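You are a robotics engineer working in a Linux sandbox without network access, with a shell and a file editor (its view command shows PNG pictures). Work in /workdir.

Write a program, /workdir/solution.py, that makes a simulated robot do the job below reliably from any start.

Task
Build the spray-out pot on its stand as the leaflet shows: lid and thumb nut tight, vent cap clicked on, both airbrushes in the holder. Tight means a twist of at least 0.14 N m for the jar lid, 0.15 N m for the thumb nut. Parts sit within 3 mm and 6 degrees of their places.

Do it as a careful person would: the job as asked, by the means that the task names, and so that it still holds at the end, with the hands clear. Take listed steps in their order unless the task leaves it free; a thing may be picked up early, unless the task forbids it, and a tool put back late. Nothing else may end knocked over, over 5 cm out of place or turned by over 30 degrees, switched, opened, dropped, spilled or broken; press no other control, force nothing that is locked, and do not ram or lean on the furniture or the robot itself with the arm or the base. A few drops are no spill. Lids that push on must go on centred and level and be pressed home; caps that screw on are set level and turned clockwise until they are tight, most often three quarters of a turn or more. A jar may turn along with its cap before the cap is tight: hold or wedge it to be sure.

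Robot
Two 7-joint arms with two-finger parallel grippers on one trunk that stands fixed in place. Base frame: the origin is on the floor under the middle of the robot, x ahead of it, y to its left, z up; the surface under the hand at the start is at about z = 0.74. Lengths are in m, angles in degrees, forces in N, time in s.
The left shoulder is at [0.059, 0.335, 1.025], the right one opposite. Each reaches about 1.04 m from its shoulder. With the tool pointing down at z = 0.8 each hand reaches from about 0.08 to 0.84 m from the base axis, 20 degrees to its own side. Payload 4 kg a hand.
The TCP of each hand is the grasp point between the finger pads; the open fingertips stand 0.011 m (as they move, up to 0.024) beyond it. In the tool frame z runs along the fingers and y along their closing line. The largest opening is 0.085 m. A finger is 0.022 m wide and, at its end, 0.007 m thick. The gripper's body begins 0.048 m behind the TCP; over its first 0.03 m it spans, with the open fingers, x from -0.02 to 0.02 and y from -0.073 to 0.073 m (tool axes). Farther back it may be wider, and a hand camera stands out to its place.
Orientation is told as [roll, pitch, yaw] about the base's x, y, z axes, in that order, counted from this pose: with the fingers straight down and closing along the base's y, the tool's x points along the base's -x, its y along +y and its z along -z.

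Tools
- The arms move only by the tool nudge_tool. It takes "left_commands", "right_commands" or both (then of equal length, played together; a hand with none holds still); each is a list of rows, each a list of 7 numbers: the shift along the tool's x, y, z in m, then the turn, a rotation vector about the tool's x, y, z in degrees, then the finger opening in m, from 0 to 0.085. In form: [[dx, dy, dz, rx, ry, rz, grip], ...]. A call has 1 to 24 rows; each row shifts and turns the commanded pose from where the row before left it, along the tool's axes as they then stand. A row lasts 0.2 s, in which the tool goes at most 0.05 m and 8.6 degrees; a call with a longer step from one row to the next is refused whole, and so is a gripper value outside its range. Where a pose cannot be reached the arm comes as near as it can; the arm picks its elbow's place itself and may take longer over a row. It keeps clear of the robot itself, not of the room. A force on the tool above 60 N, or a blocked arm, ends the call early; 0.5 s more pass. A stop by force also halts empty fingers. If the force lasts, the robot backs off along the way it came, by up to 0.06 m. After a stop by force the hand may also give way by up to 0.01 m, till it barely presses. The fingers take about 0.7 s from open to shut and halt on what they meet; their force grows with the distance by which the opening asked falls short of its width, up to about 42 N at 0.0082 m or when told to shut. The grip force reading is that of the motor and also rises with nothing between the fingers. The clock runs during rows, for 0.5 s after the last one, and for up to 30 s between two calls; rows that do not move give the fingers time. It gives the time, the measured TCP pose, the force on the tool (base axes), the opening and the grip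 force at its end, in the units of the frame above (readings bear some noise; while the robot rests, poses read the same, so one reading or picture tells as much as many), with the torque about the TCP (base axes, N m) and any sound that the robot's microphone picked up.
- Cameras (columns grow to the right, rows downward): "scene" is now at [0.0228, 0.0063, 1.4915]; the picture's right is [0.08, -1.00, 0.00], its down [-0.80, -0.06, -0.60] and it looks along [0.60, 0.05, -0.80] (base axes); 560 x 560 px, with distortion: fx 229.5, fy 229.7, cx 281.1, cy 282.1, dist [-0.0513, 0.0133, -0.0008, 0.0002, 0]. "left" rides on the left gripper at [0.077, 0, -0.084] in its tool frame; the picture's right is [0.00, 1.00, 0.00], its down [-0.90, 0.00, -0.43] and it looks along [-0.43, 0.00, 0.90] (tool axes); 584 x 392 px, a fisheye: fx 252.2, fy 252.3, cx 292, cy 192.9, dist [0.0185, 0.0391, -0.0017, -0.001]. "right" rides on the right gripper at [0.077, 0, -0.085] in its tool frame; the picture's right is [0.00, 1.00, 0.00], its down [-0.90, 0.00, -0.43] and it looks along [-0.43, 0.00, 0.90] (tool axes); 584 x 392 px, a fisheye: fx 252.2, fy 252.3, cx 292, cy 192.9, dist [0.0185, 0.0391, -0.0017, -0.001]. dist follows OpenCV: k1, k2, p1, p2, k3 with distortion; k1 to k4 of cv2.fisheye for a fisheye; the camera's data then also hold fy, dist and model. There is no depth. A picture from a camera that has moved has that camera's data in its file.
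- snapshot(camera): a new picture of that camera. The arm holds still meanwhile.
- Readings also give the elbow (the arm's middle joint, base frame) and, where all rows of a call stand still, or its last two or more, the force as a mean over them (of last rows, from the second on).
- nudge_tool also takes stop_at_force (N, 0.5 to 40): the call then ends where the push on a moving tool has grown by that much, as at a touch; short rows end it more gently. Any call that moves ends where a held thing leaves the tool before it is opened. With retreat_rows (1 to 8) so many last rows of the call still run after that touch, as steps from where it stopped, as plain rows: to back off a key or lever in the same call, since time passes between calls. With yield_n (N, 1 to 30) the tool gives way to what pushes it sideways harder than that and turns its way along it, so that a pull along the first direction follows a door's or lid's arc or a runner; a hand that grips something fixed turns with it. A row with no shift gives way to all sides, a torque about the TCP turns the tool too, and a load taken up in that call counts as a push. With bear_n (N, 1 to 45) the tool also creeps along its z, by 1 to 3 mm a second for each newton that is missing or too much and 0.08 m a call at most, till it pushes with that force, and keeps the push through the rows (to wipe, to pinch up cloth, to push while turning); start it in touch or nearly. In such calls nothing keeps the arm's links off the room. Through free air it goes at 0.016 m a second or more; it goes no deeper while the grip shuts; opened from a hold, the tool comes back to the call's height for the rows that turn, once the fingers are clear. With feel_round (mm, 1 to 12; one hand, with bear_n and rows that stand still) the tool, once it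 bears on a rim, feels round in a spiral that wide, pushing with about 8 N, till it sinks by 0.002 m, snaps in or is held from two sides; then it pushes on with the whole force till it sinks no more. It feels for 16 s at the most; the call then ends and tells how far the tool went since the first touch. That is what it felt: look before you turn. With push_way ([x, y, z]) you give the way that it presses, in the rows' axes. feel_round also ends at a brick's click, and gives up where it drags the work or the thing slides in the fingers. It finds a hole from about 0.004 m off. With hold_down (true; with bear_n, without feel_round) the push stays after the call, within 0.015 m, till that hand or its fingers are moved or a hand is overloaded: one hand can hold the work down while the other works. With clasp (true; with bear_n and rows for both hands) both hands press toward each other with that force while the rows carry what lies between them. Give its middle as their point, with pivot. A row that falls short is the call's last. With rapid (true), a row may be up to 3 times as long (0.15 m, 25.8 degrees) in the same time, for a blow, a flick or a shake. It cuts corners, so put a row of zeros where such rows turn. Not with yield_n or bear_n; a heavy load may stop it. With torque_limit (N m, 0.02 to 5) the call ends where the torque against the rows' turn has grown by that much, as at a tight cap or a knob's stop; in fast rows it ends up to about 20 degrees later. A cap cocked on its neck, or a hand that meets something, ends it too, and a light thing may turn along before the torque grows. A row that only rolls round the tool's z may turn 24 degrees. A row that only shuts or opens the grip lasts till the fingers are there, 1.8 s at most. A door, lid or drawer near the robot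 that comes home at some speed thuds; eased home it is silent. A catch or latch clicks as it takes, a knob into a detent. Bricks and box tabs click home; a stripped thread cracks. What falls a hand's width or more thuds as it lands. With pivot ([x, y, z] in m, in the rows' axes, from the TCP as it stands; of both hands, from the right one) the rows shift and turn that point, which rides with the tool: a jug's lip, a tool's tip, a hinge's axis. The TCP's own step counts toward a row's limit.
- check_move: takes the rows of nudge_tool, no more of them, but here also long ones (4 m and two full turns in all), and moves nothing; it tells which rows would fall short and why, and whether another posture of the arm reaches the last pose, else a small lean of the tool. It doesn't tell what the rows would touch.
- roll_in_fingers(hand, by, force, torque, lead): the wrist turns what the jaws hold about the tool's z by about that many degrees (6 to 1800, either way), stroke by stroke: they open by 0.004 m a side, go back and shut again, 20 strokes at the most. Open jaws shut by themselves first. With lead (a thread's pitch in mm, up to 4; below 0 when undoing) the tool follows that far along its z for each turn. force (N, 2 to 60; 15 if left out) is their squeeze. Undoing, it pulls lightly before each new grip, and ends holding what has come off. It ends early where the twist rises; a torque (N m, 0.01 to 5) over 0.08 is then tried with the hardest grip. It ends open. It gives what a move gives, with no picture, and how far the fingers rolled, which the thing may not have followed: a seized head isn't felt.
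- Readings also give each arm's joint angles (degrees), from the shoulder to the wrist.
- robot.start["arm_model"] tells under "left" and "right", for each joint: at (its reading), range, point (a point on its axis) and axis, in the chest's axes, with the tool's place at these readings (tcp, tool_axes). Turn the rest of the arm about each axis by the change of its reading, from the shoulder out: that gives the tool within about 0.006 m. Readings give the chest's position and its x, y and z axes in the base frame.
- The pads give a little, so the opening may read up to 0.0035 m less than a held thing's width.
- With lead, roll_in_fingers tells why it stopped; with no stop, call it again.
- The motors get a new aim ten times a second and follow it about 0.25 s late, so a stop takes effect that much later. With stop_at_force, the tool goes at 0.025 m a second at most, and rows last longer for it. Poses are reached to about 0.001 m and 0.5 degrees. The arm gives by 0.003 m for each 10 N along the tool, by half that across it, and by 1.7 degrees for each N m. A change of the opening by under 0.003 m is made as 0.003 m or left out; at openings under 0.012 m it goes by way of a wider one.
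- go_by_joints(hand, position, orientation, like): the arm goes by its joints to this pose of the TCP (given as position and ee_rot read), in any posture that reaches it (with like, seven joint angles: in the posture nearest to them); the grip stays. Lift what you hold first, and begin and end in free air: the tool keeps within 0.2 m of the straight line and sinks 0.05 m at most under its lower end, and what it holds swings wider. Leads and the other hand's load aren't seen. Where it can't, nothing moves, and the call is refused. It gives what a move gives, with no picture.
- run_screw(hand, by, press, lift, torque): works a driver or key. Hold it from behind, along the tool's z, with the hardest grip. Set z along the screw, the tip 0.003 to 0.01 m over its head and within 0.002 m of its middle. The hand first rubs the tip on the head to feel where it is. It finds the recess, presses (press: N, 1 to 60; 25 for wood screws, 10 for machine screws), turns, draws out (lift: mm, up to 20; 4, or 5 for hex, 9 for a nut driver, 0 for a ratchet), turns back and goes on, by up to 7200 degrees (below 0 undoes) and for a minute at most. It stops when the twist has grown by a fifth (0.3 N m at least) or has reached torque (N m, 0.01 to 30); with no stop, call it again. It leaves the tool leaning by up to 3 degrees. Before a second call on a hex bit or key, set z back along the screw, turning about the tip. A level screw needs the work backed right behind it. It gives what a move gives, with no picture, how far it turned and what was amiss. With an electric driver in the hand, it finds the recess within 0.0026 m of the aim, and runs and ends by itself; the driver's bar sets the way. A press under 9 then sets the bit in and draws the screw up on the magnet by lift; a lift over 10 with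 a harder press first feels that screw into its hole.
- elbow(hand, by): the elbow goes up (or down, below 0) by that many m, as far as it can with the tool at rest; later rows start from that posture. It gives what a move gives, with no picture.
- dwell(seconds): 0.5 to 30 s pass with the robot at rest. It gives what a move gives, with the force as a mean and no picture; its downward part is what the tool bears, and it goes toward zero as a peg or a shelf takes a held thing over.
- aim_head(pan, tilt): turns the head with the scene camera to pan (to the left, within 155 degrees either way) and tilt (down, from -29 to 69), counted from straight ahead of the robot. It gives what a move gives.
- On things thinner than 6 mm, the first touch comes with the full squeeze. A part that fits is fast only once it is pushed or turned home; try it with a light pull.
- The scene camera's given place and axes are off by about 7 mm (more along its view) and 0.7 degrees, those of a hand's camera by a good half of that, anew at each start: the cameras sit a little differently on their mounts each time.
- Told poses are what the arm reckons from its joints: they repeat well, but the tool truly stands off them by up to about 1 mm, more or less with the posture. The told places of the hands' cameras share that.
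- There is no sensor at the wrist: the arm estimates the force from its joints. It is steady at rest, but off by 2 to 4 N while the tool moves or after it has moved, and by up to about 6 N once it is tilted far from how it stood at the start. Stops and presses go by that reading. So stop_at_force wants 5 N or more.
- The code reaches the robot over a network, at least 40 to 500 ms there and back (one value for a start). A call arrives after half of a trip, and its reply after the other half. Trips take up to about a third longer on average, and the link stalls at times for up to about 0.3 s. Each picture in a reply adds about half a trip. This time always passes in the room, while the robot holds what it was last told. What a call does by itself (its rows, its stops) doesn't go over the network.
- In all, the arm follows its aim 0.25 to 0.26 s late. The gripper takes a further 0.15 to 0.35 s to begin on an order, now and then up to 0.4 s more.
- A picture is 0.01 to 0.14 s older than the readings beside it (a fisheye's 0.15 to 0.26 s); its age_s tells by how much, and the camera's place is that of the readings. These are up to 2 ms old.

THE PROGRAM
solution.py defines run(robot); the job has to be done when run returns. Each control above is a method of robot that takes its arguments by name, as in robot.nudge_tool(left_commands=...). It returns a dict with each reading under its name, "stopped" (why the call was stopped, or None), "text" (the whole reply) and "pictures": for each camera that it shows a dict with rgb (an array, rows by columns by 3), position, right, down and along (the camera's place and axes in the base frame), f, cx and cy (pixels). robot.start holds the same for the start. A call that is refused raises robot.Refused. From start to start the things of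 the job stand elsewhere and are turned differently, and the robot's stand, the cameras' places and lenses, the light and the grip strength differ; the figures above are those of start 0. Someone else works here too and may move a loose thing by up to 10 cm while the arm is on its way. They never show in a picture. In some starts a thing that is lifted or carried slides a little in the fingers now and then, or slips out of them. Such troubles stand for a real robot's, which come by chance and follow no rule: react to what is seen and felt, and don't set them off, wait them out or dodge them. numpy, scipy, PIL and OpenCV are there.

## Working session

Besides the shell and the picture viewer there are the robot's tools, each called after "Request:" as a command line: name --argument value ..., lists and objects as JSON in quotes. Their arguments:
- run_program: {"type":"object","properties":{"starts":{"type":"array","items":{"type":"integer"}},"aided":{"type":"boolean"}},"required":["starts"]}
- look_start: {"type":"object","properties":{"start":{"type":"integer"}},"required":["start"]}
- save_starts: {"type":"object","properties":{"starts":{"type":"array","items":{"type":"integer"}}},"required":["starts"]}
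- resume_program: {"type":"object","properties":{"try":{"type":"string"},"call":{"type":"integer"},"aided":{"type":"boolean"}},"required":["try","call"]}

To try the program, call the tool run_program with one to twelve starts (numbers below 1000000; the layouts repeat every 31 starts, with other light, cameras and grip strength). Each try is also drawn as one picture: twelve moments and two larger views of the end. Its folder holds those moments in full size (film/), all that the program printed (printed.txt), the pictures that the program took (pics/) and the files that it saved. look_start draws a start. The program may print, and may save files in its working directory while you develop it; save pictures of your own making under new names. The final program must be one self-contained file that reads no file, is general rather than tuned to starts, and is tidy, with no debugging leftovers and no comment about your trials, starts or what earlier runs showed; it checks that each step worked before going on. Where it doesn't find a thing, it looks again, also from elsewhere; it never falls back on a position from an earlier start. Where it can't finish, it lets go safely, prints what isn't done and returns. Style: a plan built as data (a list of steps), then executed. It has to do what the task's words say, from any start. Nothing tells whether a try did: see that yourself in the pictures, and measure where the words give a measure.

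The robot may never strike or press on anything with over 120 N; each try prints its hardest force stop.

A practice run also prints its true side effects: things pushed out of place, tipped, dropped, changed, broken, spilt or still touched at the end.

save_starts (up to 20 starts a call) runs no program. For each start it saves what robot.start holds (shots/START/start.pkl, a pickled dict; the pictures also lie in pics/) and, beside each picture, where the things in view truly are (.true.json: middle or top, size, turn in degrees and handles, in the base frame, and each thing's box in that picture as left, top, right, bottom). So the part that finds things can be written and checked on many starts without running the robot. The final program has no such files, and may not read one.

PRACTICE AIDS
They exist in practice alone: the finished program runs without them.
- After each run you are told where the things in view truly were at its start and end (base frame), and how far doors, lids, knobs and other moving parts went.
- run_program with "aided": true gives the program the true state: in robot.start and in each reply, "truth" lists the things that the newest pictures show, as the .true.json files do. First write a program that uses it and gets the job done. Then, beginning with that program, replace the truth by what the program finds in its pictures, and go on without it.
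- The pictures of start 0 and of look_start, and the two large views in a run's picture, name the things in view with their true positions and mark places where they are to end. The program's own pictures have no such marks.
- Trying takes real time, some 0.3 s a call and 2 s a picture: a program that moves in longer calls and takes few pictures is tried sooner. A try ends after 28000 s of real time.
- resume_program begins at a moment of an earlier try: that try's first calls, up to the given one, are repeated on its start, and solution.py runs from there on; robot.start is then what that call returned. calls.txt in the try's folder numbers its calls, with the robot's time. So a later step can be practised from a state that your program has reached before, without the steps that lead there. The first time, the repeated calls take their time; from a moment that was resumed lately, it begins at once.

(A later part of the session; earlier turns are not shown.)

Request:
run_program --starts '[0,11,22,3,4,5,7,8,9,10,12,13]' --aided true

```text
start 0: the program ran to its end; ended at 1040 s after 491 calls; force stops 0; side effects: none; picture: runs/025_start0/film.png
truly, at the start (base frame, m): jar middle [0.637, 0.273, 0.78], turned 82.0 degrees; splash guard middle [0.834, 0.265, 0.759], turned -85.0 degrees; vent filter middle [0.512, 0.254, 0.752], turned -117.0 degrees; square post middle [0.758, -0.25, 0.8], turned -90.0 degrees; holder bar middle [0.703, 0.063, 0.754], turned -84.0 degrees; red-handled airbrush middle [0.616, -0.174, 0.78], turned -90.0 degrees; red-handled airbrush middle [0.616, -0.244, 0.78], turned -90.0 degrees; jar lid middle [0.596, 0.175, 0.763], turned -90.0 degrees; vent cap middle [0.784, -0.071, 0.756], turned -28.0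 degrees; thumb nut middle [0.762, 0.187, 0.753], turned 17.0 degrees; pot stand middle [0.613, 0.0, 0.765], turned -90.0 degrees; pot board middle [0.658, 0.0, 0.751], turned -90.0 degrees; pad box middle [0.573, 0.505, 0.754], turned -2.0 degrees; ink middle [0.538, -0.495, 0.777], turned -90.0 degrees; polish tin middle [0.563, 0.585, 0.753], turned -90.0 degrees
truly, at the end (base frame, m): jar middle [0.614, 0.062, 0.792], turned -124.0 degrees; square post middle [0.612, -0.058, 0.812], turned -90.0 degrees; holder bar middle [0.611, -0.058, 0.851], turned -88.0 degrees; red-handled airbrush middle [0.617, -0.097, 0.875], turned -89.0 degrees; red-handled airbrush middle [0.614, -0.018, 0.875], turned -88.0 degrees; jar lid middle [0.611, 0.062, 0.833], turned -91.0 degrees; vent cap middle [0.614, 0.062, 0.853], turned -27.0 degrees; thumb nut middle [0.611, -0.058, 0.862], turned -12.0 degrees; ink middle [0.538, -0.495, 0.777], turned -90.0 degrees; thinner middle [0.543, -0.565, 0.777], turned -90.0 degrees; pad box middle [0.573, 0.505, 0.754], turned -2.0 degrees; fixative middle [0.608, -0.53, 0.777], turned -90.0 degrees; polish tin middle [0.563, 0.585, 0.753], turned -90.0 degrees; lacquer bottle middle [0.598, 0.665, 0.777], turned -90.0 degrees; folded white t-shirt middle [0.403, -0.71, 0.771], turned -89.0 degrees; folded white t-shirt middle [0.413, -0.705, 0.75], turned -91.0 degrees
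truly, parts that move: brown carton right wall turns from 90 (shut) to 0 (open) degrees: 2 at the start, 2 to 2 on the way, 2 at the end
set the holder bar on the post: the holder bar is no longer where it was
done

start 11: the program ran to its end; ended at 619 s after 327 calls; force stops 0; side effects: none; picture: runs/025_start11/film.png
truly, at the start (base frame, m): jar middle [0.692, 0.286, 0.78], turned 128.0 degrees; splash guard middle [0.475, 0.344, 0.759], turned 178.0 degrees; vent filter middle [0.592, 0.289, 0.754], turned -159.0 degrees; square post middle [0.708, -0.25, 0.8], turned -90.0 degrees; holder bar middle [0.753, 0.021, 0.752], turned -91.0 degrees; red-handled airbrush middle [0.573, -0.345, 0.749], turned 56.0 degrees; red-handled airbrush middle [0.566, -0.245, 0.78], turned -90.0 degrees; jar lid middle [0.469, 0.209, 0.763], turned -59.0 degrees; vent cap middle [0.619, 0.152, 0.756], turned -40.0 degrees; thumb nut middle [0.728, 0.119, 0.753], turned -160.0 degrees; pad box middle [0.523, 0.505, 0.754], turned -2.0 degrees; polish tin middle [0.513, 0.585, 0.753], turned -90.0 degrees; pot stand middle [0.563, 0.0, 0.765], turned -90.0 degrees; pot board middle [0.608, 0.0, 0.751], turned -90.0 degrees; lacquer bottle middle [0.548, 0.665, 0.777], turned -90.0 degrees
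truly, at the end (base frame, m): jar middle [0.564, 0.061, 0.792], turned -86.0 degrees; square post middle [0.563, -0.058, 0.812], turned -90.0 degrees; holder bar middle [0.754, 0.021, 0.752], turned -91.0 degrees; red-handled airbrush middle [0.573, -0.345, 0.749], turned 56.0 degrees; red-handled airbrush middle [0.566, -0.244, 0.78], turned -93.0 degrees; jar lid middle [0.561, 0.061, 0.833], turned -90.0 degrees; vent cap middle [0.564, 0.061, 0.853], turned -56.0 degrees; thumb nut middle [0.728, 0.119, 0.753], turned -160.0 degrees; ink middle [0.488, -0.495, 0.777], turned -90.0 degrees; thinner middle [0.493, -0.565, 0.777], turned -90.0 degrees; fixative middle [0.558, -0.53, 0.777], turned -90.0 degrees; pad box middle [0.523, 0.505, 0.754], turned -2.0 degrees; polish tin middle [0.513, 0.585, 0.753], turned -90.0 degrees; lacquer bottle middle [0.548, 0.665, 0.777], turned -90.0 degrees; folded white t-shirt middle [0.353, -0.71, 0.771], turned -89.0 degrees; folded white t-shirt middle [0.363, -0.706, 0.75], turned -91.0 degrees
truly, parts that move: brown carton right top flap turns from 90 (shut) to 0 (open) degrees: -0 at the start, -0 to -0 on the way, -0 at the end
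hang the splash guard into the jar: there is no view of the splash guard
set the holder bar on the post: the holder bar cannot be taken to a better place
FAILED set the holder bar on the post
NOT DONE

start 22: the program ran to its end; ended at 1121 s after 489 calls; force stops 0; side effects: shirt pile was pushed out of place; shirt pile is still touched; picture: runs/025_start22/film.png
truly, at the start (base frame, m): jar middle [0.794, 0.391, 0.78], turned -92.0 degrees; splash guard middle [0.611, 0.387, 0.765], turned 103.0 degrees; vent filter middle [0.522, 0.17, 0.754], turned -121.0 degrees; square post middle [0.758, -0.15, 0.8], turned -90.0 degrees; holder bar middle [0.753, 0.192, 0.754], turned 176.0 degrees; red-handled airbrush middle [0.533, -0.22, 0.751], turned 52.0 degrees; red-handled airbrush middle [0.616, -0.144, 0.78], turned -90.0 degrees; jar lid middle [0.558, 0.301, 0.763], turned -105.0 degrees; vent cap middle [0.674, 0.29, 0.756], turned 59.0 degrees; thumb nut middle [0.709, 0.041, 0.753], turned -49.0 degrees; folded white t-shirt middle [0.403, -0.61, 0.771], turned -89.0 degrees; thinner middle [0.543, -0.465, 0.777], turned -90.0 degrees; folded white t-shirt middle [0.413, -0.605, 0.75], turned -91.0 degrees; caddy middle [0.593, -0.615, 0.757], turned -90.0 degrees; ink middle [0.538, -0.395, 0.777], turned -90.0 degrees; fixative middle [0.608, -0.43, 0.777], turned -90.0 degrees
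truly, at the end (base frame, m): jar middle [0.613, 0.163, 0.792], turned 87.0 degrees; square post middle [0.613, 0.044, 0.812], turned -90.0 degrees; holder bar middle [0.613, 0.043, 0.851], turned 89.0 degrees; red-handled airbrush middle [0.608, 0.006, 0.875], turned 53.0 degrees; red-handled airbrush middle [0.618, 0.083, 0.875], turned -90.0 degrees; jar lid middle [0.61, 0.163, 0.833], turned -90.0 degrees; vent cap middle [0.613, 0.163, 0.853], turned 57.0 degrees; thumb nut middle [0.613, 0.044, 0.862], turned -55.0 degrees; thinner middle [0.543, -0.465, 0.777], turned -90.0 degrees; ink middle [0.538, -0.395, 0.777], turned -90.0 degrees; fixative middle [0.608, -0.43, 0.777], turned -90.0 degrees; caddy middle [0.593, -0.615, 0.757], turned -90.0 degrees; folded white t-shirt middle [0.375, -0.726, 0.724], turned -89.0 degrees; folded white t-shirt middle [0.36, -0.769, 0.764], turned -84.0 degrees; pad box middle [0.573, 0.605, 0.754], turned -2.0 degrees; polish tin middle [0.563, 0.685, 0.753], turned -90.0 degrees
set the second airbrush into the holder: the right hand has no clear way
FAILED set the second airbrush into the holder
^^^^^^^^^^
  File "solution.py", line 1203, in travel
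    self.steer(arm, goal)
    ~~~~~~~~~~^^^^^^^^^^^
  File "solution.py", line 1186, in steer
    (out, there), (back, onward) = self.route(arm, arm.aim, arm.home), self.route(arm, arm.home, goal)
                                                                       ~~~~~~~~~~^^^^^^^^^^^^^^^^^^^^^
  File "solution.py", line 1174, in route
    share = min(room(pose) / np.clip(0.85 * need, MM, TRAVEL_MARGIN)
                for a, b, need in legs if a is not b for pose in arm.way(a, b, 0.02, 12))
ValueError: min() iterable argument is empty

start 3: the program ran to its end; ended at 1052 s after 494 calls; force stops 0; side effects: none; picture: runs/025_start3/film.png
truly, at the start (base frame, m): jar middle [0.728, 0.356, 0.78], turned -111.0 degrees; splash guard middle [0.554, 0.326, 0.765], turned 165.0 degrees; vent filter middle [0.529, 0.041, 0.754], turned 85.0 degrees; square post middle [0.758, -0.2, 0.8], turned -90.0 degrees; holder bar middle [0.728, 0.08, 0.754], turned -90.0 degrees; red-handled airbrush middle [0.616, -0.124, 0.78], turned -90.0 degrees; red-handled airbrush middle [0.485, -0.126, 0.749], turned -22.0 degrees; jar lid middle [0.531, 0.221, 0.763], turned -116.0 degrees; vent cap middle [0.696, 0.187, 0.756], turned -111.0 degrees; thumb nut middle [0.768, 0.003, 0.753], turned 9.0 degrees; pot stand middle [0.613, 0.05, 0.765], turned -90.0 degrees; pot board middle [0.658, 0.05, 0.751], turned -90.0 degrees; pad box middle [0.573, 0.555, 0.754], turned -2.0 degrees; ink middle [0.538, -0.445, 0.777], turned -90.0 degrees
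truly, at the end (base frame, m): jar middle [0.613, 0.112, 0.792], turned 67.0 degrees; square post middle [0.612, -0.007, 0.812], turned -90.0 degrees; holder bar middle [0.612, -0.007, 0.851], turned -91.0 degrees; red-handled airbrush middle [0.616, 0.033, 0.875], turned -91.0 degrees; red-handled airbrush middle [0.616, -0.047, 0.875], turned -90.0 degrees; jar lid middle [0.611, 0.112, 0.833], turned -90.0 degrees; vent cap middle [0.613, 0.112, 0.853], turned -139.0 degrees; thumb nut middle [0.611, -0.007, 0.862], turned -49.0 degrees; thinner middle [0.543, -0.515, 0.777], turned -90.0 degrees; ink middle [0.538, -0.445, 0.777], turned -90.0 degrees; fixative middle [0.608, -0.48, 0.777], turned -90.0 degrees; pad box middle [0.573, 0.555, 0.754], turned -2.0 degrees; folded white t-shirt middle [0.403, -0.66, 0.771], turned -89.0 degrees; folded white t-shirt middle [0.413, -0.655, 0.75], turned -91.0 degrees; polish tin middle [0.563, 0.635, 0.753], turned -90.0 degrees; caddy middle [0.593, -0.665, 0.757], turned -90.0 degrees
truly, parts that move: brown carton right wall turns from 90 (shut) to 0 (open) degrees: 2 at the start, 2 to 2 on the way, 2 at the end; brown carton right top flap turns from 90 (shut) to 0 (open) degrees: -0 at the start, -0 to -0 on the way, -0 at the end
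set the thumb nut on the stud: the thumb nut does not go home
done

start 4: the program ran to its end; ended at 906 s after 434 calls; force stops 0; side effects: shirt pile is still touched; p brush1 is still touched; picture: runs/025_start4/film.png
truly, at the start (base frame, m): jar middle [0.557, 0.333, 0.78], turned 71.0 degrees; splash guard middle [0.745, 0.277, 0.765], turned 66.0 degrees; vent filter middle [0.523, 0.003, 0.754], turned 89.0 degrees; square post middle [0.758, -0.2, 0.8], turned -90.0 degrees; holder bar middle [0.691, -0.161, 0.754], turned -45.0 degrees; red-handled airbrush middle [0.457, 0.025, 0.747], turned 129.0 degrees; red-handled airbrush middle [0.513, -0.245, 0.751], turned 38.0 degrees; jar lid middle [0.527, 0.22, 0.763], turned 88.0 degrees; vent cap middle [0.757, 0.17, 0.756], turned -163.0 degrees; thumb nut middle [0.668, 0.201, 0.753], turned -157.0 degrees; pot stand middle [0.613, 0.05, 0.765], turned -90.0 degrees; pot board middle [0.658, 0.05, 0.751], turned -90.0 degrees; ink middle [0.538, -0.445, 0.777], turned -90.0 degrees; fixative middle [0.608, -0.48, 0.777], turned -90.0 degrees; thinner middle [0.543, -0.515, 0.777], turned -90.0 degrees; pad box middle [0.573, 0.555, 0.754], turned -2.0 degrees
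truly, at the end (base frame, m): jar middle [0.614, 0.112, 0.792], turned 59.0 degrees; square post middle [0.613, -0.007, 0.812], turned -90.0 degrees; holder bar middle [0.613, -0.006, 0.851], turned -91.0 degrees; red-handled airbrush middle [0.62, 0.034, 0.873], turned -93.0 degrees; red-handled airbrush middle [0.606, -0.06, 0.91], turned 60.0 degrees; jar lid middle [0.612, 0.112, 0.833], turned -91.0 degrees; vent cap middle [0.614, 0.112, 0.853], turned 173.0 degrees; thumb nut middle [0.613, -0.006, 0.863], turned 159.0 degrees; pot stand middle [0.613, 0.05, 0.765], turned -90.0 degrees; pot board middle [0.658, 0.05, 0.751], turned -90.0 degrees; pad box middle [0.573, 0.555, 0.754], turned -2.0 degrees; polish tin middle [0.563, 0.635, 0.753], turned -90.0 degrees; lacquer bottle middle [0.598, 0.715, 0.777], turned -90.0 degrees; pot leaflet middle [0.92, 0.081, 0.873], turned -92.0 degrees; brown carton right wall middle [0.413, 0.775, 0.744], turned to 2.0 degrees (shut 90.0, open 0.0); ink middle [0.538, -0.445, 0.777], turned -90.0 degrees
truly, parts that move: brown carton right wall turns from 90 (shut) to 0 (open) degrees: 2 at the start, 2 to 2 on the way, 2 at the end; brown carton right top flap turns from 90 (shut) to 0 (open) degrees: -0 at the start, -0 to -0 on the way, -0 at the end
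set the second airbrush into the holder: the right arm was stopped: stopped in row 19 (right hand): the arm was blocked (upper arm on something outside); the commanded pose is now the measured one
set the second airbrush into the holder: the second airbrush cannot be taken to a better place
FAILED set the second airbrush into the holder
take the hands away: the second airbrush cannot be taken to a better place
FAILED take the hands away
NOT DONE

start 5: the program ran to its end; ended at 1058 s after 492 calls; force stops 0; side effects: none; picture: runs/025_start5/film.png
truly, at the start (base frame, m): jar middle [0.592, 0.111, 0.78], turned -2.0 degrees; splash guard middle [0.584, 0.248, 0.759], turned -143.0 degrees; vent filter middle [0.486, 0.18, 0.754], turned 102.0 degrees; square post middle [0.708, -0.35, 0.8], turned -90.0 degrees; holder bar middle [0.736, -0.189, 0.754], turned -107.0 degrees; red-handled airbrush middle [0.448, -0.238, 0.75], turned -41.0 degrees; red-handled airbrush middle [0.566, -0.344, 0.78], turned -90.0 degrees; jar lid middle [0.505, 0.068, 0.763], turned 50.0 degrees; vent cap middle [0.687, -0.006, 0.756], turned -169.0 degrees; thumb nut middle [0.718, -0.085, 0.753], turned -41.0 degrees; pot stand middle [0.563, -0.1, 0.765], turned -90.0 degrees; pot board middle [0.608, -0.1, 0.751], turned -90.0 degrees; pad box middle [0.523, 0.405, 0.754], turned -2.0 degrees; pot leaflet middle [0.88, -0.113, 0.873], turned -88.0 degrees; polish tin middle [0.513, 0.485, 0.753], turned -90.0 degrees
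truly, at the end (base frame, m): jar middle [0.564, -0.037, 0.792], turned 62.0 degrees; square post middle [0.564, -0.158, 0.812], turned -90.0 degrees; holder bar middle [0.564, -0.158, 0.851], turned -88.0 degrees; red-handled airbrush middle [0.571, -0.197, 0.874], turned -89.0 degrees; red-handled airbrush middle [0.568, -0.118, 0.874], turned -88.0 degrees; jar lid middle [0.562, -0.037, 0.833], turned -89.0 degrees; vent cap middle [0.564, -0.037, 0.853], turned 178.0 degrees; thumb nut middle [0.564, -0.158, 0.862], turned 10.0 degrees; ink middle [0.488, -0.595, 0.777], turned -90.0 degrees; lacquer bottle middle [0.548, 0.565, 0.777], turned -90.0 degrees; polish tin middle [0.513, 0.485, 0.753], turned -90.0 degrees; pad box middle [0.523, 0.405, 0.754], turned -2.0 degrees; touch-up bottle middle [0.543, 0.635, 0.777], turned -90.0 degrees; fixative middle [0.558, -0.63, 0.777], turned -90.0 degrees; thinner middle [0.493, -0.665, 0.777], turned -90.0 degrees; brown carton back top flap middle [0.449, 0.655, 0.751], turned to 0.0 degrees (shut 90.0, open 0.0)
truly, parts that move: brown carton right top flap turns from 90 (shut) to 0 (open) degrees: -0 at the start, -0 to -0 on the way, -0 at the end; brown carton back top flap turns from 90 (shut) to 0 (open) degrees: 0 at the start, 0 to 0 on the way, 0 at the end
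set the thumb nut on the stud: the thumb nut has slipped out of the fingers
done

start 7: the program ran to its end; ended at 1058 s after 509 calls; force stops 0; side effects: none; picture: runs/025_start7/film.png
truly, at the start (base frame, m): jar middle [0.763, 0.38, 0.778], turned 152.0 degrees; splash guard middle [0.489, 0.401, 0.765], turned -38.0 degrees; vent filter middle [0.462, 0.054, 0.752], turned 114.0 degrees; square post middle [0.708, -0.15, 0.8], turned -90.0 degrees; holder bar middle [0.717, -0.022, 0.754], turned 70.0 degrees; red-handled airbrush middle [0.452, -0.102, 0.751], turned 39.0 degrees; red-handled airbrush middle [0.542, -0.243, 0.75], turned 35.0 degrees; jar lid middle [0.583, 0.401, 0.763], turned 92.0 degrees; vent cap middle [0.691, 0.282, 0.756], turned 60.0 degrees; thumb nut middle [0.679, -0.11, 0.753], turned 113.0 degrees; pot stand middle [0.563, 0.1, 0.765], turned -90.0 degrees; pot board middle [0.608, 0.1, 0.751], turned -90.0 degrees; ink middle [0.488, -0.395, 0.777], turned -90.0 degrees; fixative middle [0.558, -0.43, 0.777], turned -90.0 degrees; pot leaflet middle [0.872, 0.049, 0.873], turned -89.0 degrees; thinner middle [0.493, -0.465, 0.777], turned -90.0 degrees
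truly, at the end (base frame, m): jar middle [0.563, 0.161, 0.792], turned 121.0 degrees; square post middle [0.562, 0.042, 0.812], turned -90.0 degrees; holder bar middle [0.561, 0.042, 0.851], turned 90.0 degrees; red-handled airbrush middle [0.565, 0.002, 0.875], turned -91.0 degrees; red-handled airbrush middle [0.566, 0.081, 0.875], turned -90.0 degrees; jar lid middle [0.561, 0.161, 0.833], turned -90.0 degrees; vent cap middle [0.563, 0.161, 0.853], turned 34.0 degrees; thumb nut middle [0.561, 0.042, 0.862], turned 108.0 degrees; thinner middle [0.493, -0.465, 0.777], turned -90.0 degrees; ink middle [0.488, -0.395, 0.777], turned -90.0 degrees; fixative middle [0.558, -0.43, 0.777], turned -90.0 degrees; folded white t-shirt middle [0.353, -0.61, 0.771], turned -89.0 degrees; pad box middle [0.523, 0.605, 0.754], turned -2.0 degrees; folded white t-shirt middle [0.363, -0.606, 0.75], turned -91.0 degrees; caddy middle [0.543, -0.615, 0.757], turned -90.0 degrees; polish tin middle [0.513, 0.685, 0.753], turned -90.0 degrees
done

start 8: the program ran to its end; ended at 1348 s after 571 calls; force stops 0; side effects: none; picture: runs/025_start8/film.png
truly, at the start (base frame, m): jar middle [0.65, 0.208, 0.78], turned -78.0 degrees; splash guard middle [0.646, 0.29, 0.765], turned 167.0 degrees; vent filter middle [0.739, 0.319, 0.751], turned -170.0 degrees; square post middle [0.758, -0.25, 0.8], turned -90.0 degrees; holder bar middle [0.773, -0.069, 0.754], turned 98.0 degrees; red-handled airbrush middle [0.496, -0.16, 0.75], turned -93.0 degrees; red-handled airbrush middle [0.594, -0.324, 0.751], turned 114.0 degrees; jar lid middle [0.57, 0.187, 0.763], turned -4.0 degrees; vent cap middle [0.726, 0.147, 0.756], turned 116.0 degrees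; thumb nut middle [0.711, 0.014, 0.753], turned 75.0 degrees; pot stand middle [0.613, 0.0, 0.765], turned -90.0 degrees; pot board middle [0.658, 0.0, 0.751], turned -90.0 degrees; pad box middle [0.573, 0.505, 0.754], turned -2.0 degrees; ink middle [0.538, -0.495, 0.777], turned -90.0 degrees; polish tin middle [0.563, 0.585, 0.753], turned -90.0 degrees; fixative middle [0.608, -0.53, 0.777], turned -90.0 degrees
truly, at the end (base frame, m): jar middle [0.614, 0.062, 0.792], turned 3.0 degrees; square post middle [0.613, -0.058, 0.812], turned -90.0 degrees; holder bar middle [0.612, -0.058, 0.851], turned 89.0 degrees; red-handled airbrush middle [0.617, -0.018, 0.875], turned -92.0 degrees; red-handled airbrush middle [0.615, -0.098, 0.875], turned -91.0 degrees; jar lid middle [0.612, 0.062, 0.833], turned -90.0 degrees; vent cap middle [0.614, 0.062, 0.853], turned 107.0 degrees; thumb nut middle [0.612, -0.058, 0.862], turned 79.0 degrees; ink middle [0.538, -0.495, 0.777], turned -90.0 degrees; thinner middle [0.543, -0.565, 0.777], turned -90.0 degrees; pad box middle [0.573, 0.505, 0.754], turned -2.0 degrees; fixative middle [0.608, -0.53, 0.777], turned -90.0 degrees; polish tin middle [0.563, 0.585, 0.753], turned -90.0 degrees; folded white t-shirt middle [0.403, -0.71, 0.771], turned -89.0 degrees; lacquer bottle middle [0.598, 0.665, 0.777], turned -90.0 degrees; folded white t-shirt middle [0.413, -0.705, 0.75], turned -91.0 degrees
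truly, parts that move: brown carton right wall turns from 90 (shut) to 0 (open) degrees: 2 at the start, 2 to 2 on the way, 2 at the end
turn the lid's port to the front: the jar does not turn in its ring
set the second airbrush into the holder: the second airbrush has slipped out of the fingers
done

start 9: the program ran to its end; ended at 1287 s after 572 calls; force stops 0; side effects: none; picture: runs/025_start9/film.png
truly, at the start (base frame, m): jar middle [0.714, 0.201, 0.78], turned -120.0 degrees; splash guard middle [0.502, 0.242, 0.759], turned -131.0 degrees; vent filter middle [0.577, 0.07, 0.754], turned -109.0 degrees; square post middle [0.708, -0.35, 0.8], turned -90.0 degrees; holder bar middle [0.709, -0.103, 0.754], turned -118.0 degrees; red-handled airbrush middle [0.464, -0.29, 0.751], turned 23.0 degrees; red-handled airbrush middle [0.53, -0.426, 0.751], turned 123.0 degrees; jar lid middle [0.478, 0.061, 0.763], turned 106.0 degrees; vent cap middle [0.705, 0.005, 0.756], turned -87.0 degrees; thumb nut middle [0.702, 0.058, 0.753], turned -78.0 degrees; pot stand middle [0.563, -0.1, 0.765], turned -90.0 degrees; pot board middle [0.608, -0.1, 0.751], turned -90.0 degrees; pad box middle [0.523, 0.405, 0.754], turned -2.0 degrees; ink middle [0.488, -0.595, 0.777], turned -90.0 degrees; polish tin middle [0.513, 0.485, 0.753], turned -90.0 degrees; fixative middle [0.558, -0.63, 0.777], turned -90.0 degrees
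truly, at the end (base frame, m): jar middle [0.564, -0.037, 0.792], turned -141.0 degrees; square post middle [0.562, -0.157, 0.812], turned -90.0 degrees; holder bar middle [0.561, -0.157, 0.851], turned -90.0 degrees; red-handled airbrush middle [0.565, -0.197, 0.875], turned -91.0 degrees; red-handled airbrush middle [0.566, -0.117, 0.875], turned -90.0 degrees; jar lid middle [0.561, -0.037, 0.833], turned -88.0 degrees; vent cap middle [0.564, -0.037, 0.853], turned -130.0 degrees; thumb nut middle [0.561, -0.157, 0.862], turned -74.0 degrees; ink middle [0.488, -0.595, 0.777], turned -90.0 degrees; lacquer bottle middle [0.548, 0.565, 0.777], turned -90.0 degrees; polish tin middle [0.513, 0.485, 0.753], turned -90.0 degrees; pad box middle [0.523, 0.405, 0.754], turned -2.0 degrees; touch-up bottle middle [0.543, 0.635, 0.777], turned -90.0 degrees; fixative middle [0.558, -0.63, 0.777], turned -90.0 degrees; thinner middle [0.493, -0.665, 0.777], turned -90.0 degrees; brown carton back top flap middle [0.449, 0.655, 0.751], turned to 0.0 degrees (shut 90.0, open 0.0)
truly, parts that move: brown carton right top flap turns from 90 (shut) to 0 (open) degrees: -0 at the start, -0 to -0 on the way, -0 at the end; brown carton back top flap turns from 90 (shut) to 0 (open) degrees: 0 at the start, 0 to 0 on the way, 0 at the end
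set the lid on the jar: the lid has slid in the fingers
set the filter into the lid: the filter is no longer where it was
set the holder bar on the post: the holder bar has slipped out of the fingers
done

start 10: the program ran to its end; ended at 206 s after 130 calls; force stops 0; side effects: none; picture: runs/025_start10/film.png
truly, at the start (base frame, m): jar middle [0.475, 0.319, 0.78], turned -109.0 degrees; splash guard middle [0.594, 0.395, 0.759], turned 139.0 degrees; vent filter middle [0.741, 0.312, 0.754], turned -173.0 degrees; square post middle [0.708, -0.2, 0.8], turned -90.0 degrees; holder bar middle [0.646, -0.037, 0.754], turned -98.0 degrees; red-handled airbrush middle [0.566, -0.125, 0.78], turned -90.0 degrees; red-handled airbrush middle [0.447, -0.077, 0.75], turned -40.0 degrees; jar lid middle [0.509, 0.219, 0.763], turned 24.0 degrees; vent cap middle [0.67, 0.15, 0.756], turned -80.0 degrees; thumb nut middle [0.756, -0.071, 0.751], turned -89.0 degrees; pot stand middle [0.563, 0.05, 0.765], turned -90.0 degrees; pot board middle [0.608, 0.05, 0.751], turned -90.0 degrees; pad box middle [0.523, 0.555, 0.754], turned -2.0 degrees; ink middle [0.488, -0.445, 0.777], turned -90.0 degrees; polish tin middle [0.513, 0.635, 0.753], turned -90.0 degrees; pot leaflet middle [0.878, 0.05, 0.873], turned -90.0 degrees
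truly, at the end (base frame, m): jar middle [0.563, 0.112, 0.792], turned -134.0 degrees; splash guard middle [0.623, 0.256, 0.765], turned -67.0 degrees; vent filter middle [0.741, 0.312, 0.754], turned -173.0 degrees; square post middle [0.708, -0.2, 0.8], turned -90.0 degrees; holder bar middle [0.646, -0.037, 0.754], turned -98.0 degrees; red-handled airbrush middle [0.566, -0.124, 0.78], turned -90.0 degrees; red-handled airbrush middle [0.447, -0.077, 0.75], turned -40.0 degrees; jar lid middle [0.509, 0.219, 0.763], turned 24.0 degrees; vent cap middle [0.67, 0.15, 0.756], turned -80.0 degrees; thumb nut middle [0.756, -0.071, 0.751], turned -89.0 degrees; thinner middle [0.493, -0.515, 0.777], turned -90.0 degrees; ink middle [0.488, -0.445, 0.777], turned -90.0 degrees; fixative middle [0.558, -0.48, 0.777], turned -90.0 degrees; pad box middle [0.523, 0.555, 0.754], turned -2.0 degrees; polish tin middle [0.513, 0.635, 0.753], turned -90.0 degrees; folded white t-shirt middle [0.353, -0.66, 0.771], turned -89.0 degrees
hang the splash guard into the jar: there is no view of the splash guard
FAILED hang the splash guard into the jar
NOT DONE

start 12: the program ran to its end; ended at 962 s after 437 calls; force stops 0; side effects: p brush0 is still touched; picture: runs/025_start12/film.png
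truly, at the start (base frame, m): jar middle [0.702, 0.162, 0.78], turned 24.0 degrees; splash guard middle [0.534, 0.171, 0.765], turned 89.0 degrees; vent filter middle [0.588, 0.082, 0.754], turned -112.0 degrees; square post middle [0.708, -0.35, 0.8], turned -90.0 degrees; holder bar middle [0.668, 0.045, 0.754], turned -70.0 degrees; red-handled airbrush middle [0.453, -0.356, 0.751], turned 12.0 degrees; red-handled airbrush middle [0.576, -0.427, 0.751], turned -46.0 degrees; jar lid middle [0.47, 0.052, 0.763], turned -97.0 degrees; vent cap middle [0.739, -0.06, 0.756], turned -160.0 degrees; thumb nut middle [0.741, -0.229, 0.753], turned -79.0 degrees; pot stand middle [0.563, -0.1, 0.765], turned -90.0 degrees; pot board middle [0.608, -0.1, 0.751], turned -90.0 degrees; pad box middle [0.523, 0.405, 0.754], turned -2.0 degrees; polish tin middle [0.513, 0.485, 0.753], turned -90.0 degrees
truly, at the end (base frame, m): jar middle [0.562, -0.037, 0.792], turned -170.0 degrees; splash guard middle [0.562, -0.037, 0.819], turned -96.0 degrees; square post middle [0.562, -0.158, 0.812], turned -92.0 degrees; holder bar middle [0.562, -0.158, 0.851], turned -93.0 degrees; red-handled airbrush middle [0.559, -0.114, 0.913], turned 66.0 degrees; red-handled airbrush middle [0.576, -0.427, 0.751], turned -47.0 degrees; jar lid middle [0.559, -0.037, 0.833], turned -89.0 degrees; vent cap middle [0.562, -0.037, 0.853], turned -148.0 degrees; thumb nut middle [0.562, -0.158, 0.862], turned -66.0 degrees; pot stand middle [0.562, -0.1, 0.765], turned -90.0 degrees; pot board middle [0.608, -0.1, 0.751], turned -90.0 degrees; pot leaflet middle [0.878, -0.1, 0.873], turned -90.0 degrees
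truly, parts that move: brown carton right top flap turns from 90 (shut) to 0 (open) degrees: -0 at the start, -0 to -0 on the way, -0 at the end; brown carton back top flap turns from 90 (shut) to 0 (open) degrees: 0 at the start, 0 to 0 on the way, 0 at the end
set the filter into the lid: the filter is no longer where it was
set the first airbrush into the holder: the first airbrush has slid in the fingers
set the first airbrush into the holder: the first airbrush cannot be taken to a better place
FAILED set the first airbrush into the holder
take the hands away: the first airbrush cannot be taken to a better place
FAILED take the hands away
NOT DONE

start 13: the program ran to its end; ended at 1019 s after 475 calls; force stops 0; side effects: none; picture: runs/025_start13/film.png
truly, at the start (base frame, m): jar middle [0.722, 0.242, 0.78], turned 7.0 degrees; splash guard middle [0.544, 0.119, 0.765], turned -41.0 degrees; vent filter middle [0.512, 0.012, 0.752], turned 38.0 degrees; square post middle [0.758, -0.3, 0.8], turned -90.0 degrees; holder bar middle [0.705, -0.153, 0.754], turned -94.0 degrees; red-handled airbrush middle [0.556, -0.386, 0.75], turned 55.0 degrees; red-handled airbrush middle [0.491, -0.177, 0.749], turned 48.0 degrees; jar lid middle [0.514, 0.23, 0.763], turned 70.0 degrees; vent cap middle [0.678, 0.128, 0.756], turned 56.0 degrees; thumb nut middle [0.732, -0.253, 0.753], turned -72.0 degrees; pot stand middle [0.613, -0.05, 0.765], turned -90.0 degrees; pad box middle [0.573, 0.455, 0.754], turned -2.0 degrees; pot board middle [0.658, -0.05, 0.751], turned -90.0 degrees; ink middle [0.538, -0.545, 0.777], turned -90.0 degrees; polish tin middle [0.563, 0.535, 0.753], turned -90.0 degrees
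truly, at the end (base frame, m): jar middle [0.613, 0.013, 0.792], turned -51.0 degrees; square post middle [0.612, -0.107, 0.812], turned -90.0 degrees; holder bar middle [0.612, -0.107, 0.851], turned -91.0 degrees; red-handled airbrush middle [0.616, -0.147, 0.875], turned -91.0 degrees; red-handled airbrush middle [0.617, -0.067, 0.875], turned -91.0 degrees; jar lid middle [0.61, 0.013, 0.833], turned -90.0 degrees; vent cap middle [0.613, 0.013, 0.853], turned 52.0 degrees; thumb nut middle [0.612, -0.107, 0.862], turned -68.0 degrees; ink middle [0.538, -0.545, 0.777], turned -90.0 degrees; thinner middle [0.543, -0.615, 0.777], turned -90.0 degrees; polish tin middle [0.563, 0.535, 0.753], turned -90.0 degrees; pad box middle [0.573, 0.455, 0.754], turned -2.0 degrees; fixative middle [0.608, -0.58, 0.777], turned -90.0 degrees; lacquer bottle middle [0.598, 0.615, 0.777], turned -90.0 degrees; brown carton right wall middle [0.413, 0.675, 0.744], turned to 2.0 degrees (shut 90.0, open 0.0); touch-up bottle middle [0.593, 0.685, 0.777], turned -90.0 degrees
truly, parts that move: brown carton right wall turns from 90 (shut) to 0 (open) degrees: 2 at the start, 2 to 2 on the way, 2 at the end; brown carton right top flap turns from 90 (shut) to 0 (open) degrees: -0 at the start, -0 to -0 on the way, -0 at the end
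done
```

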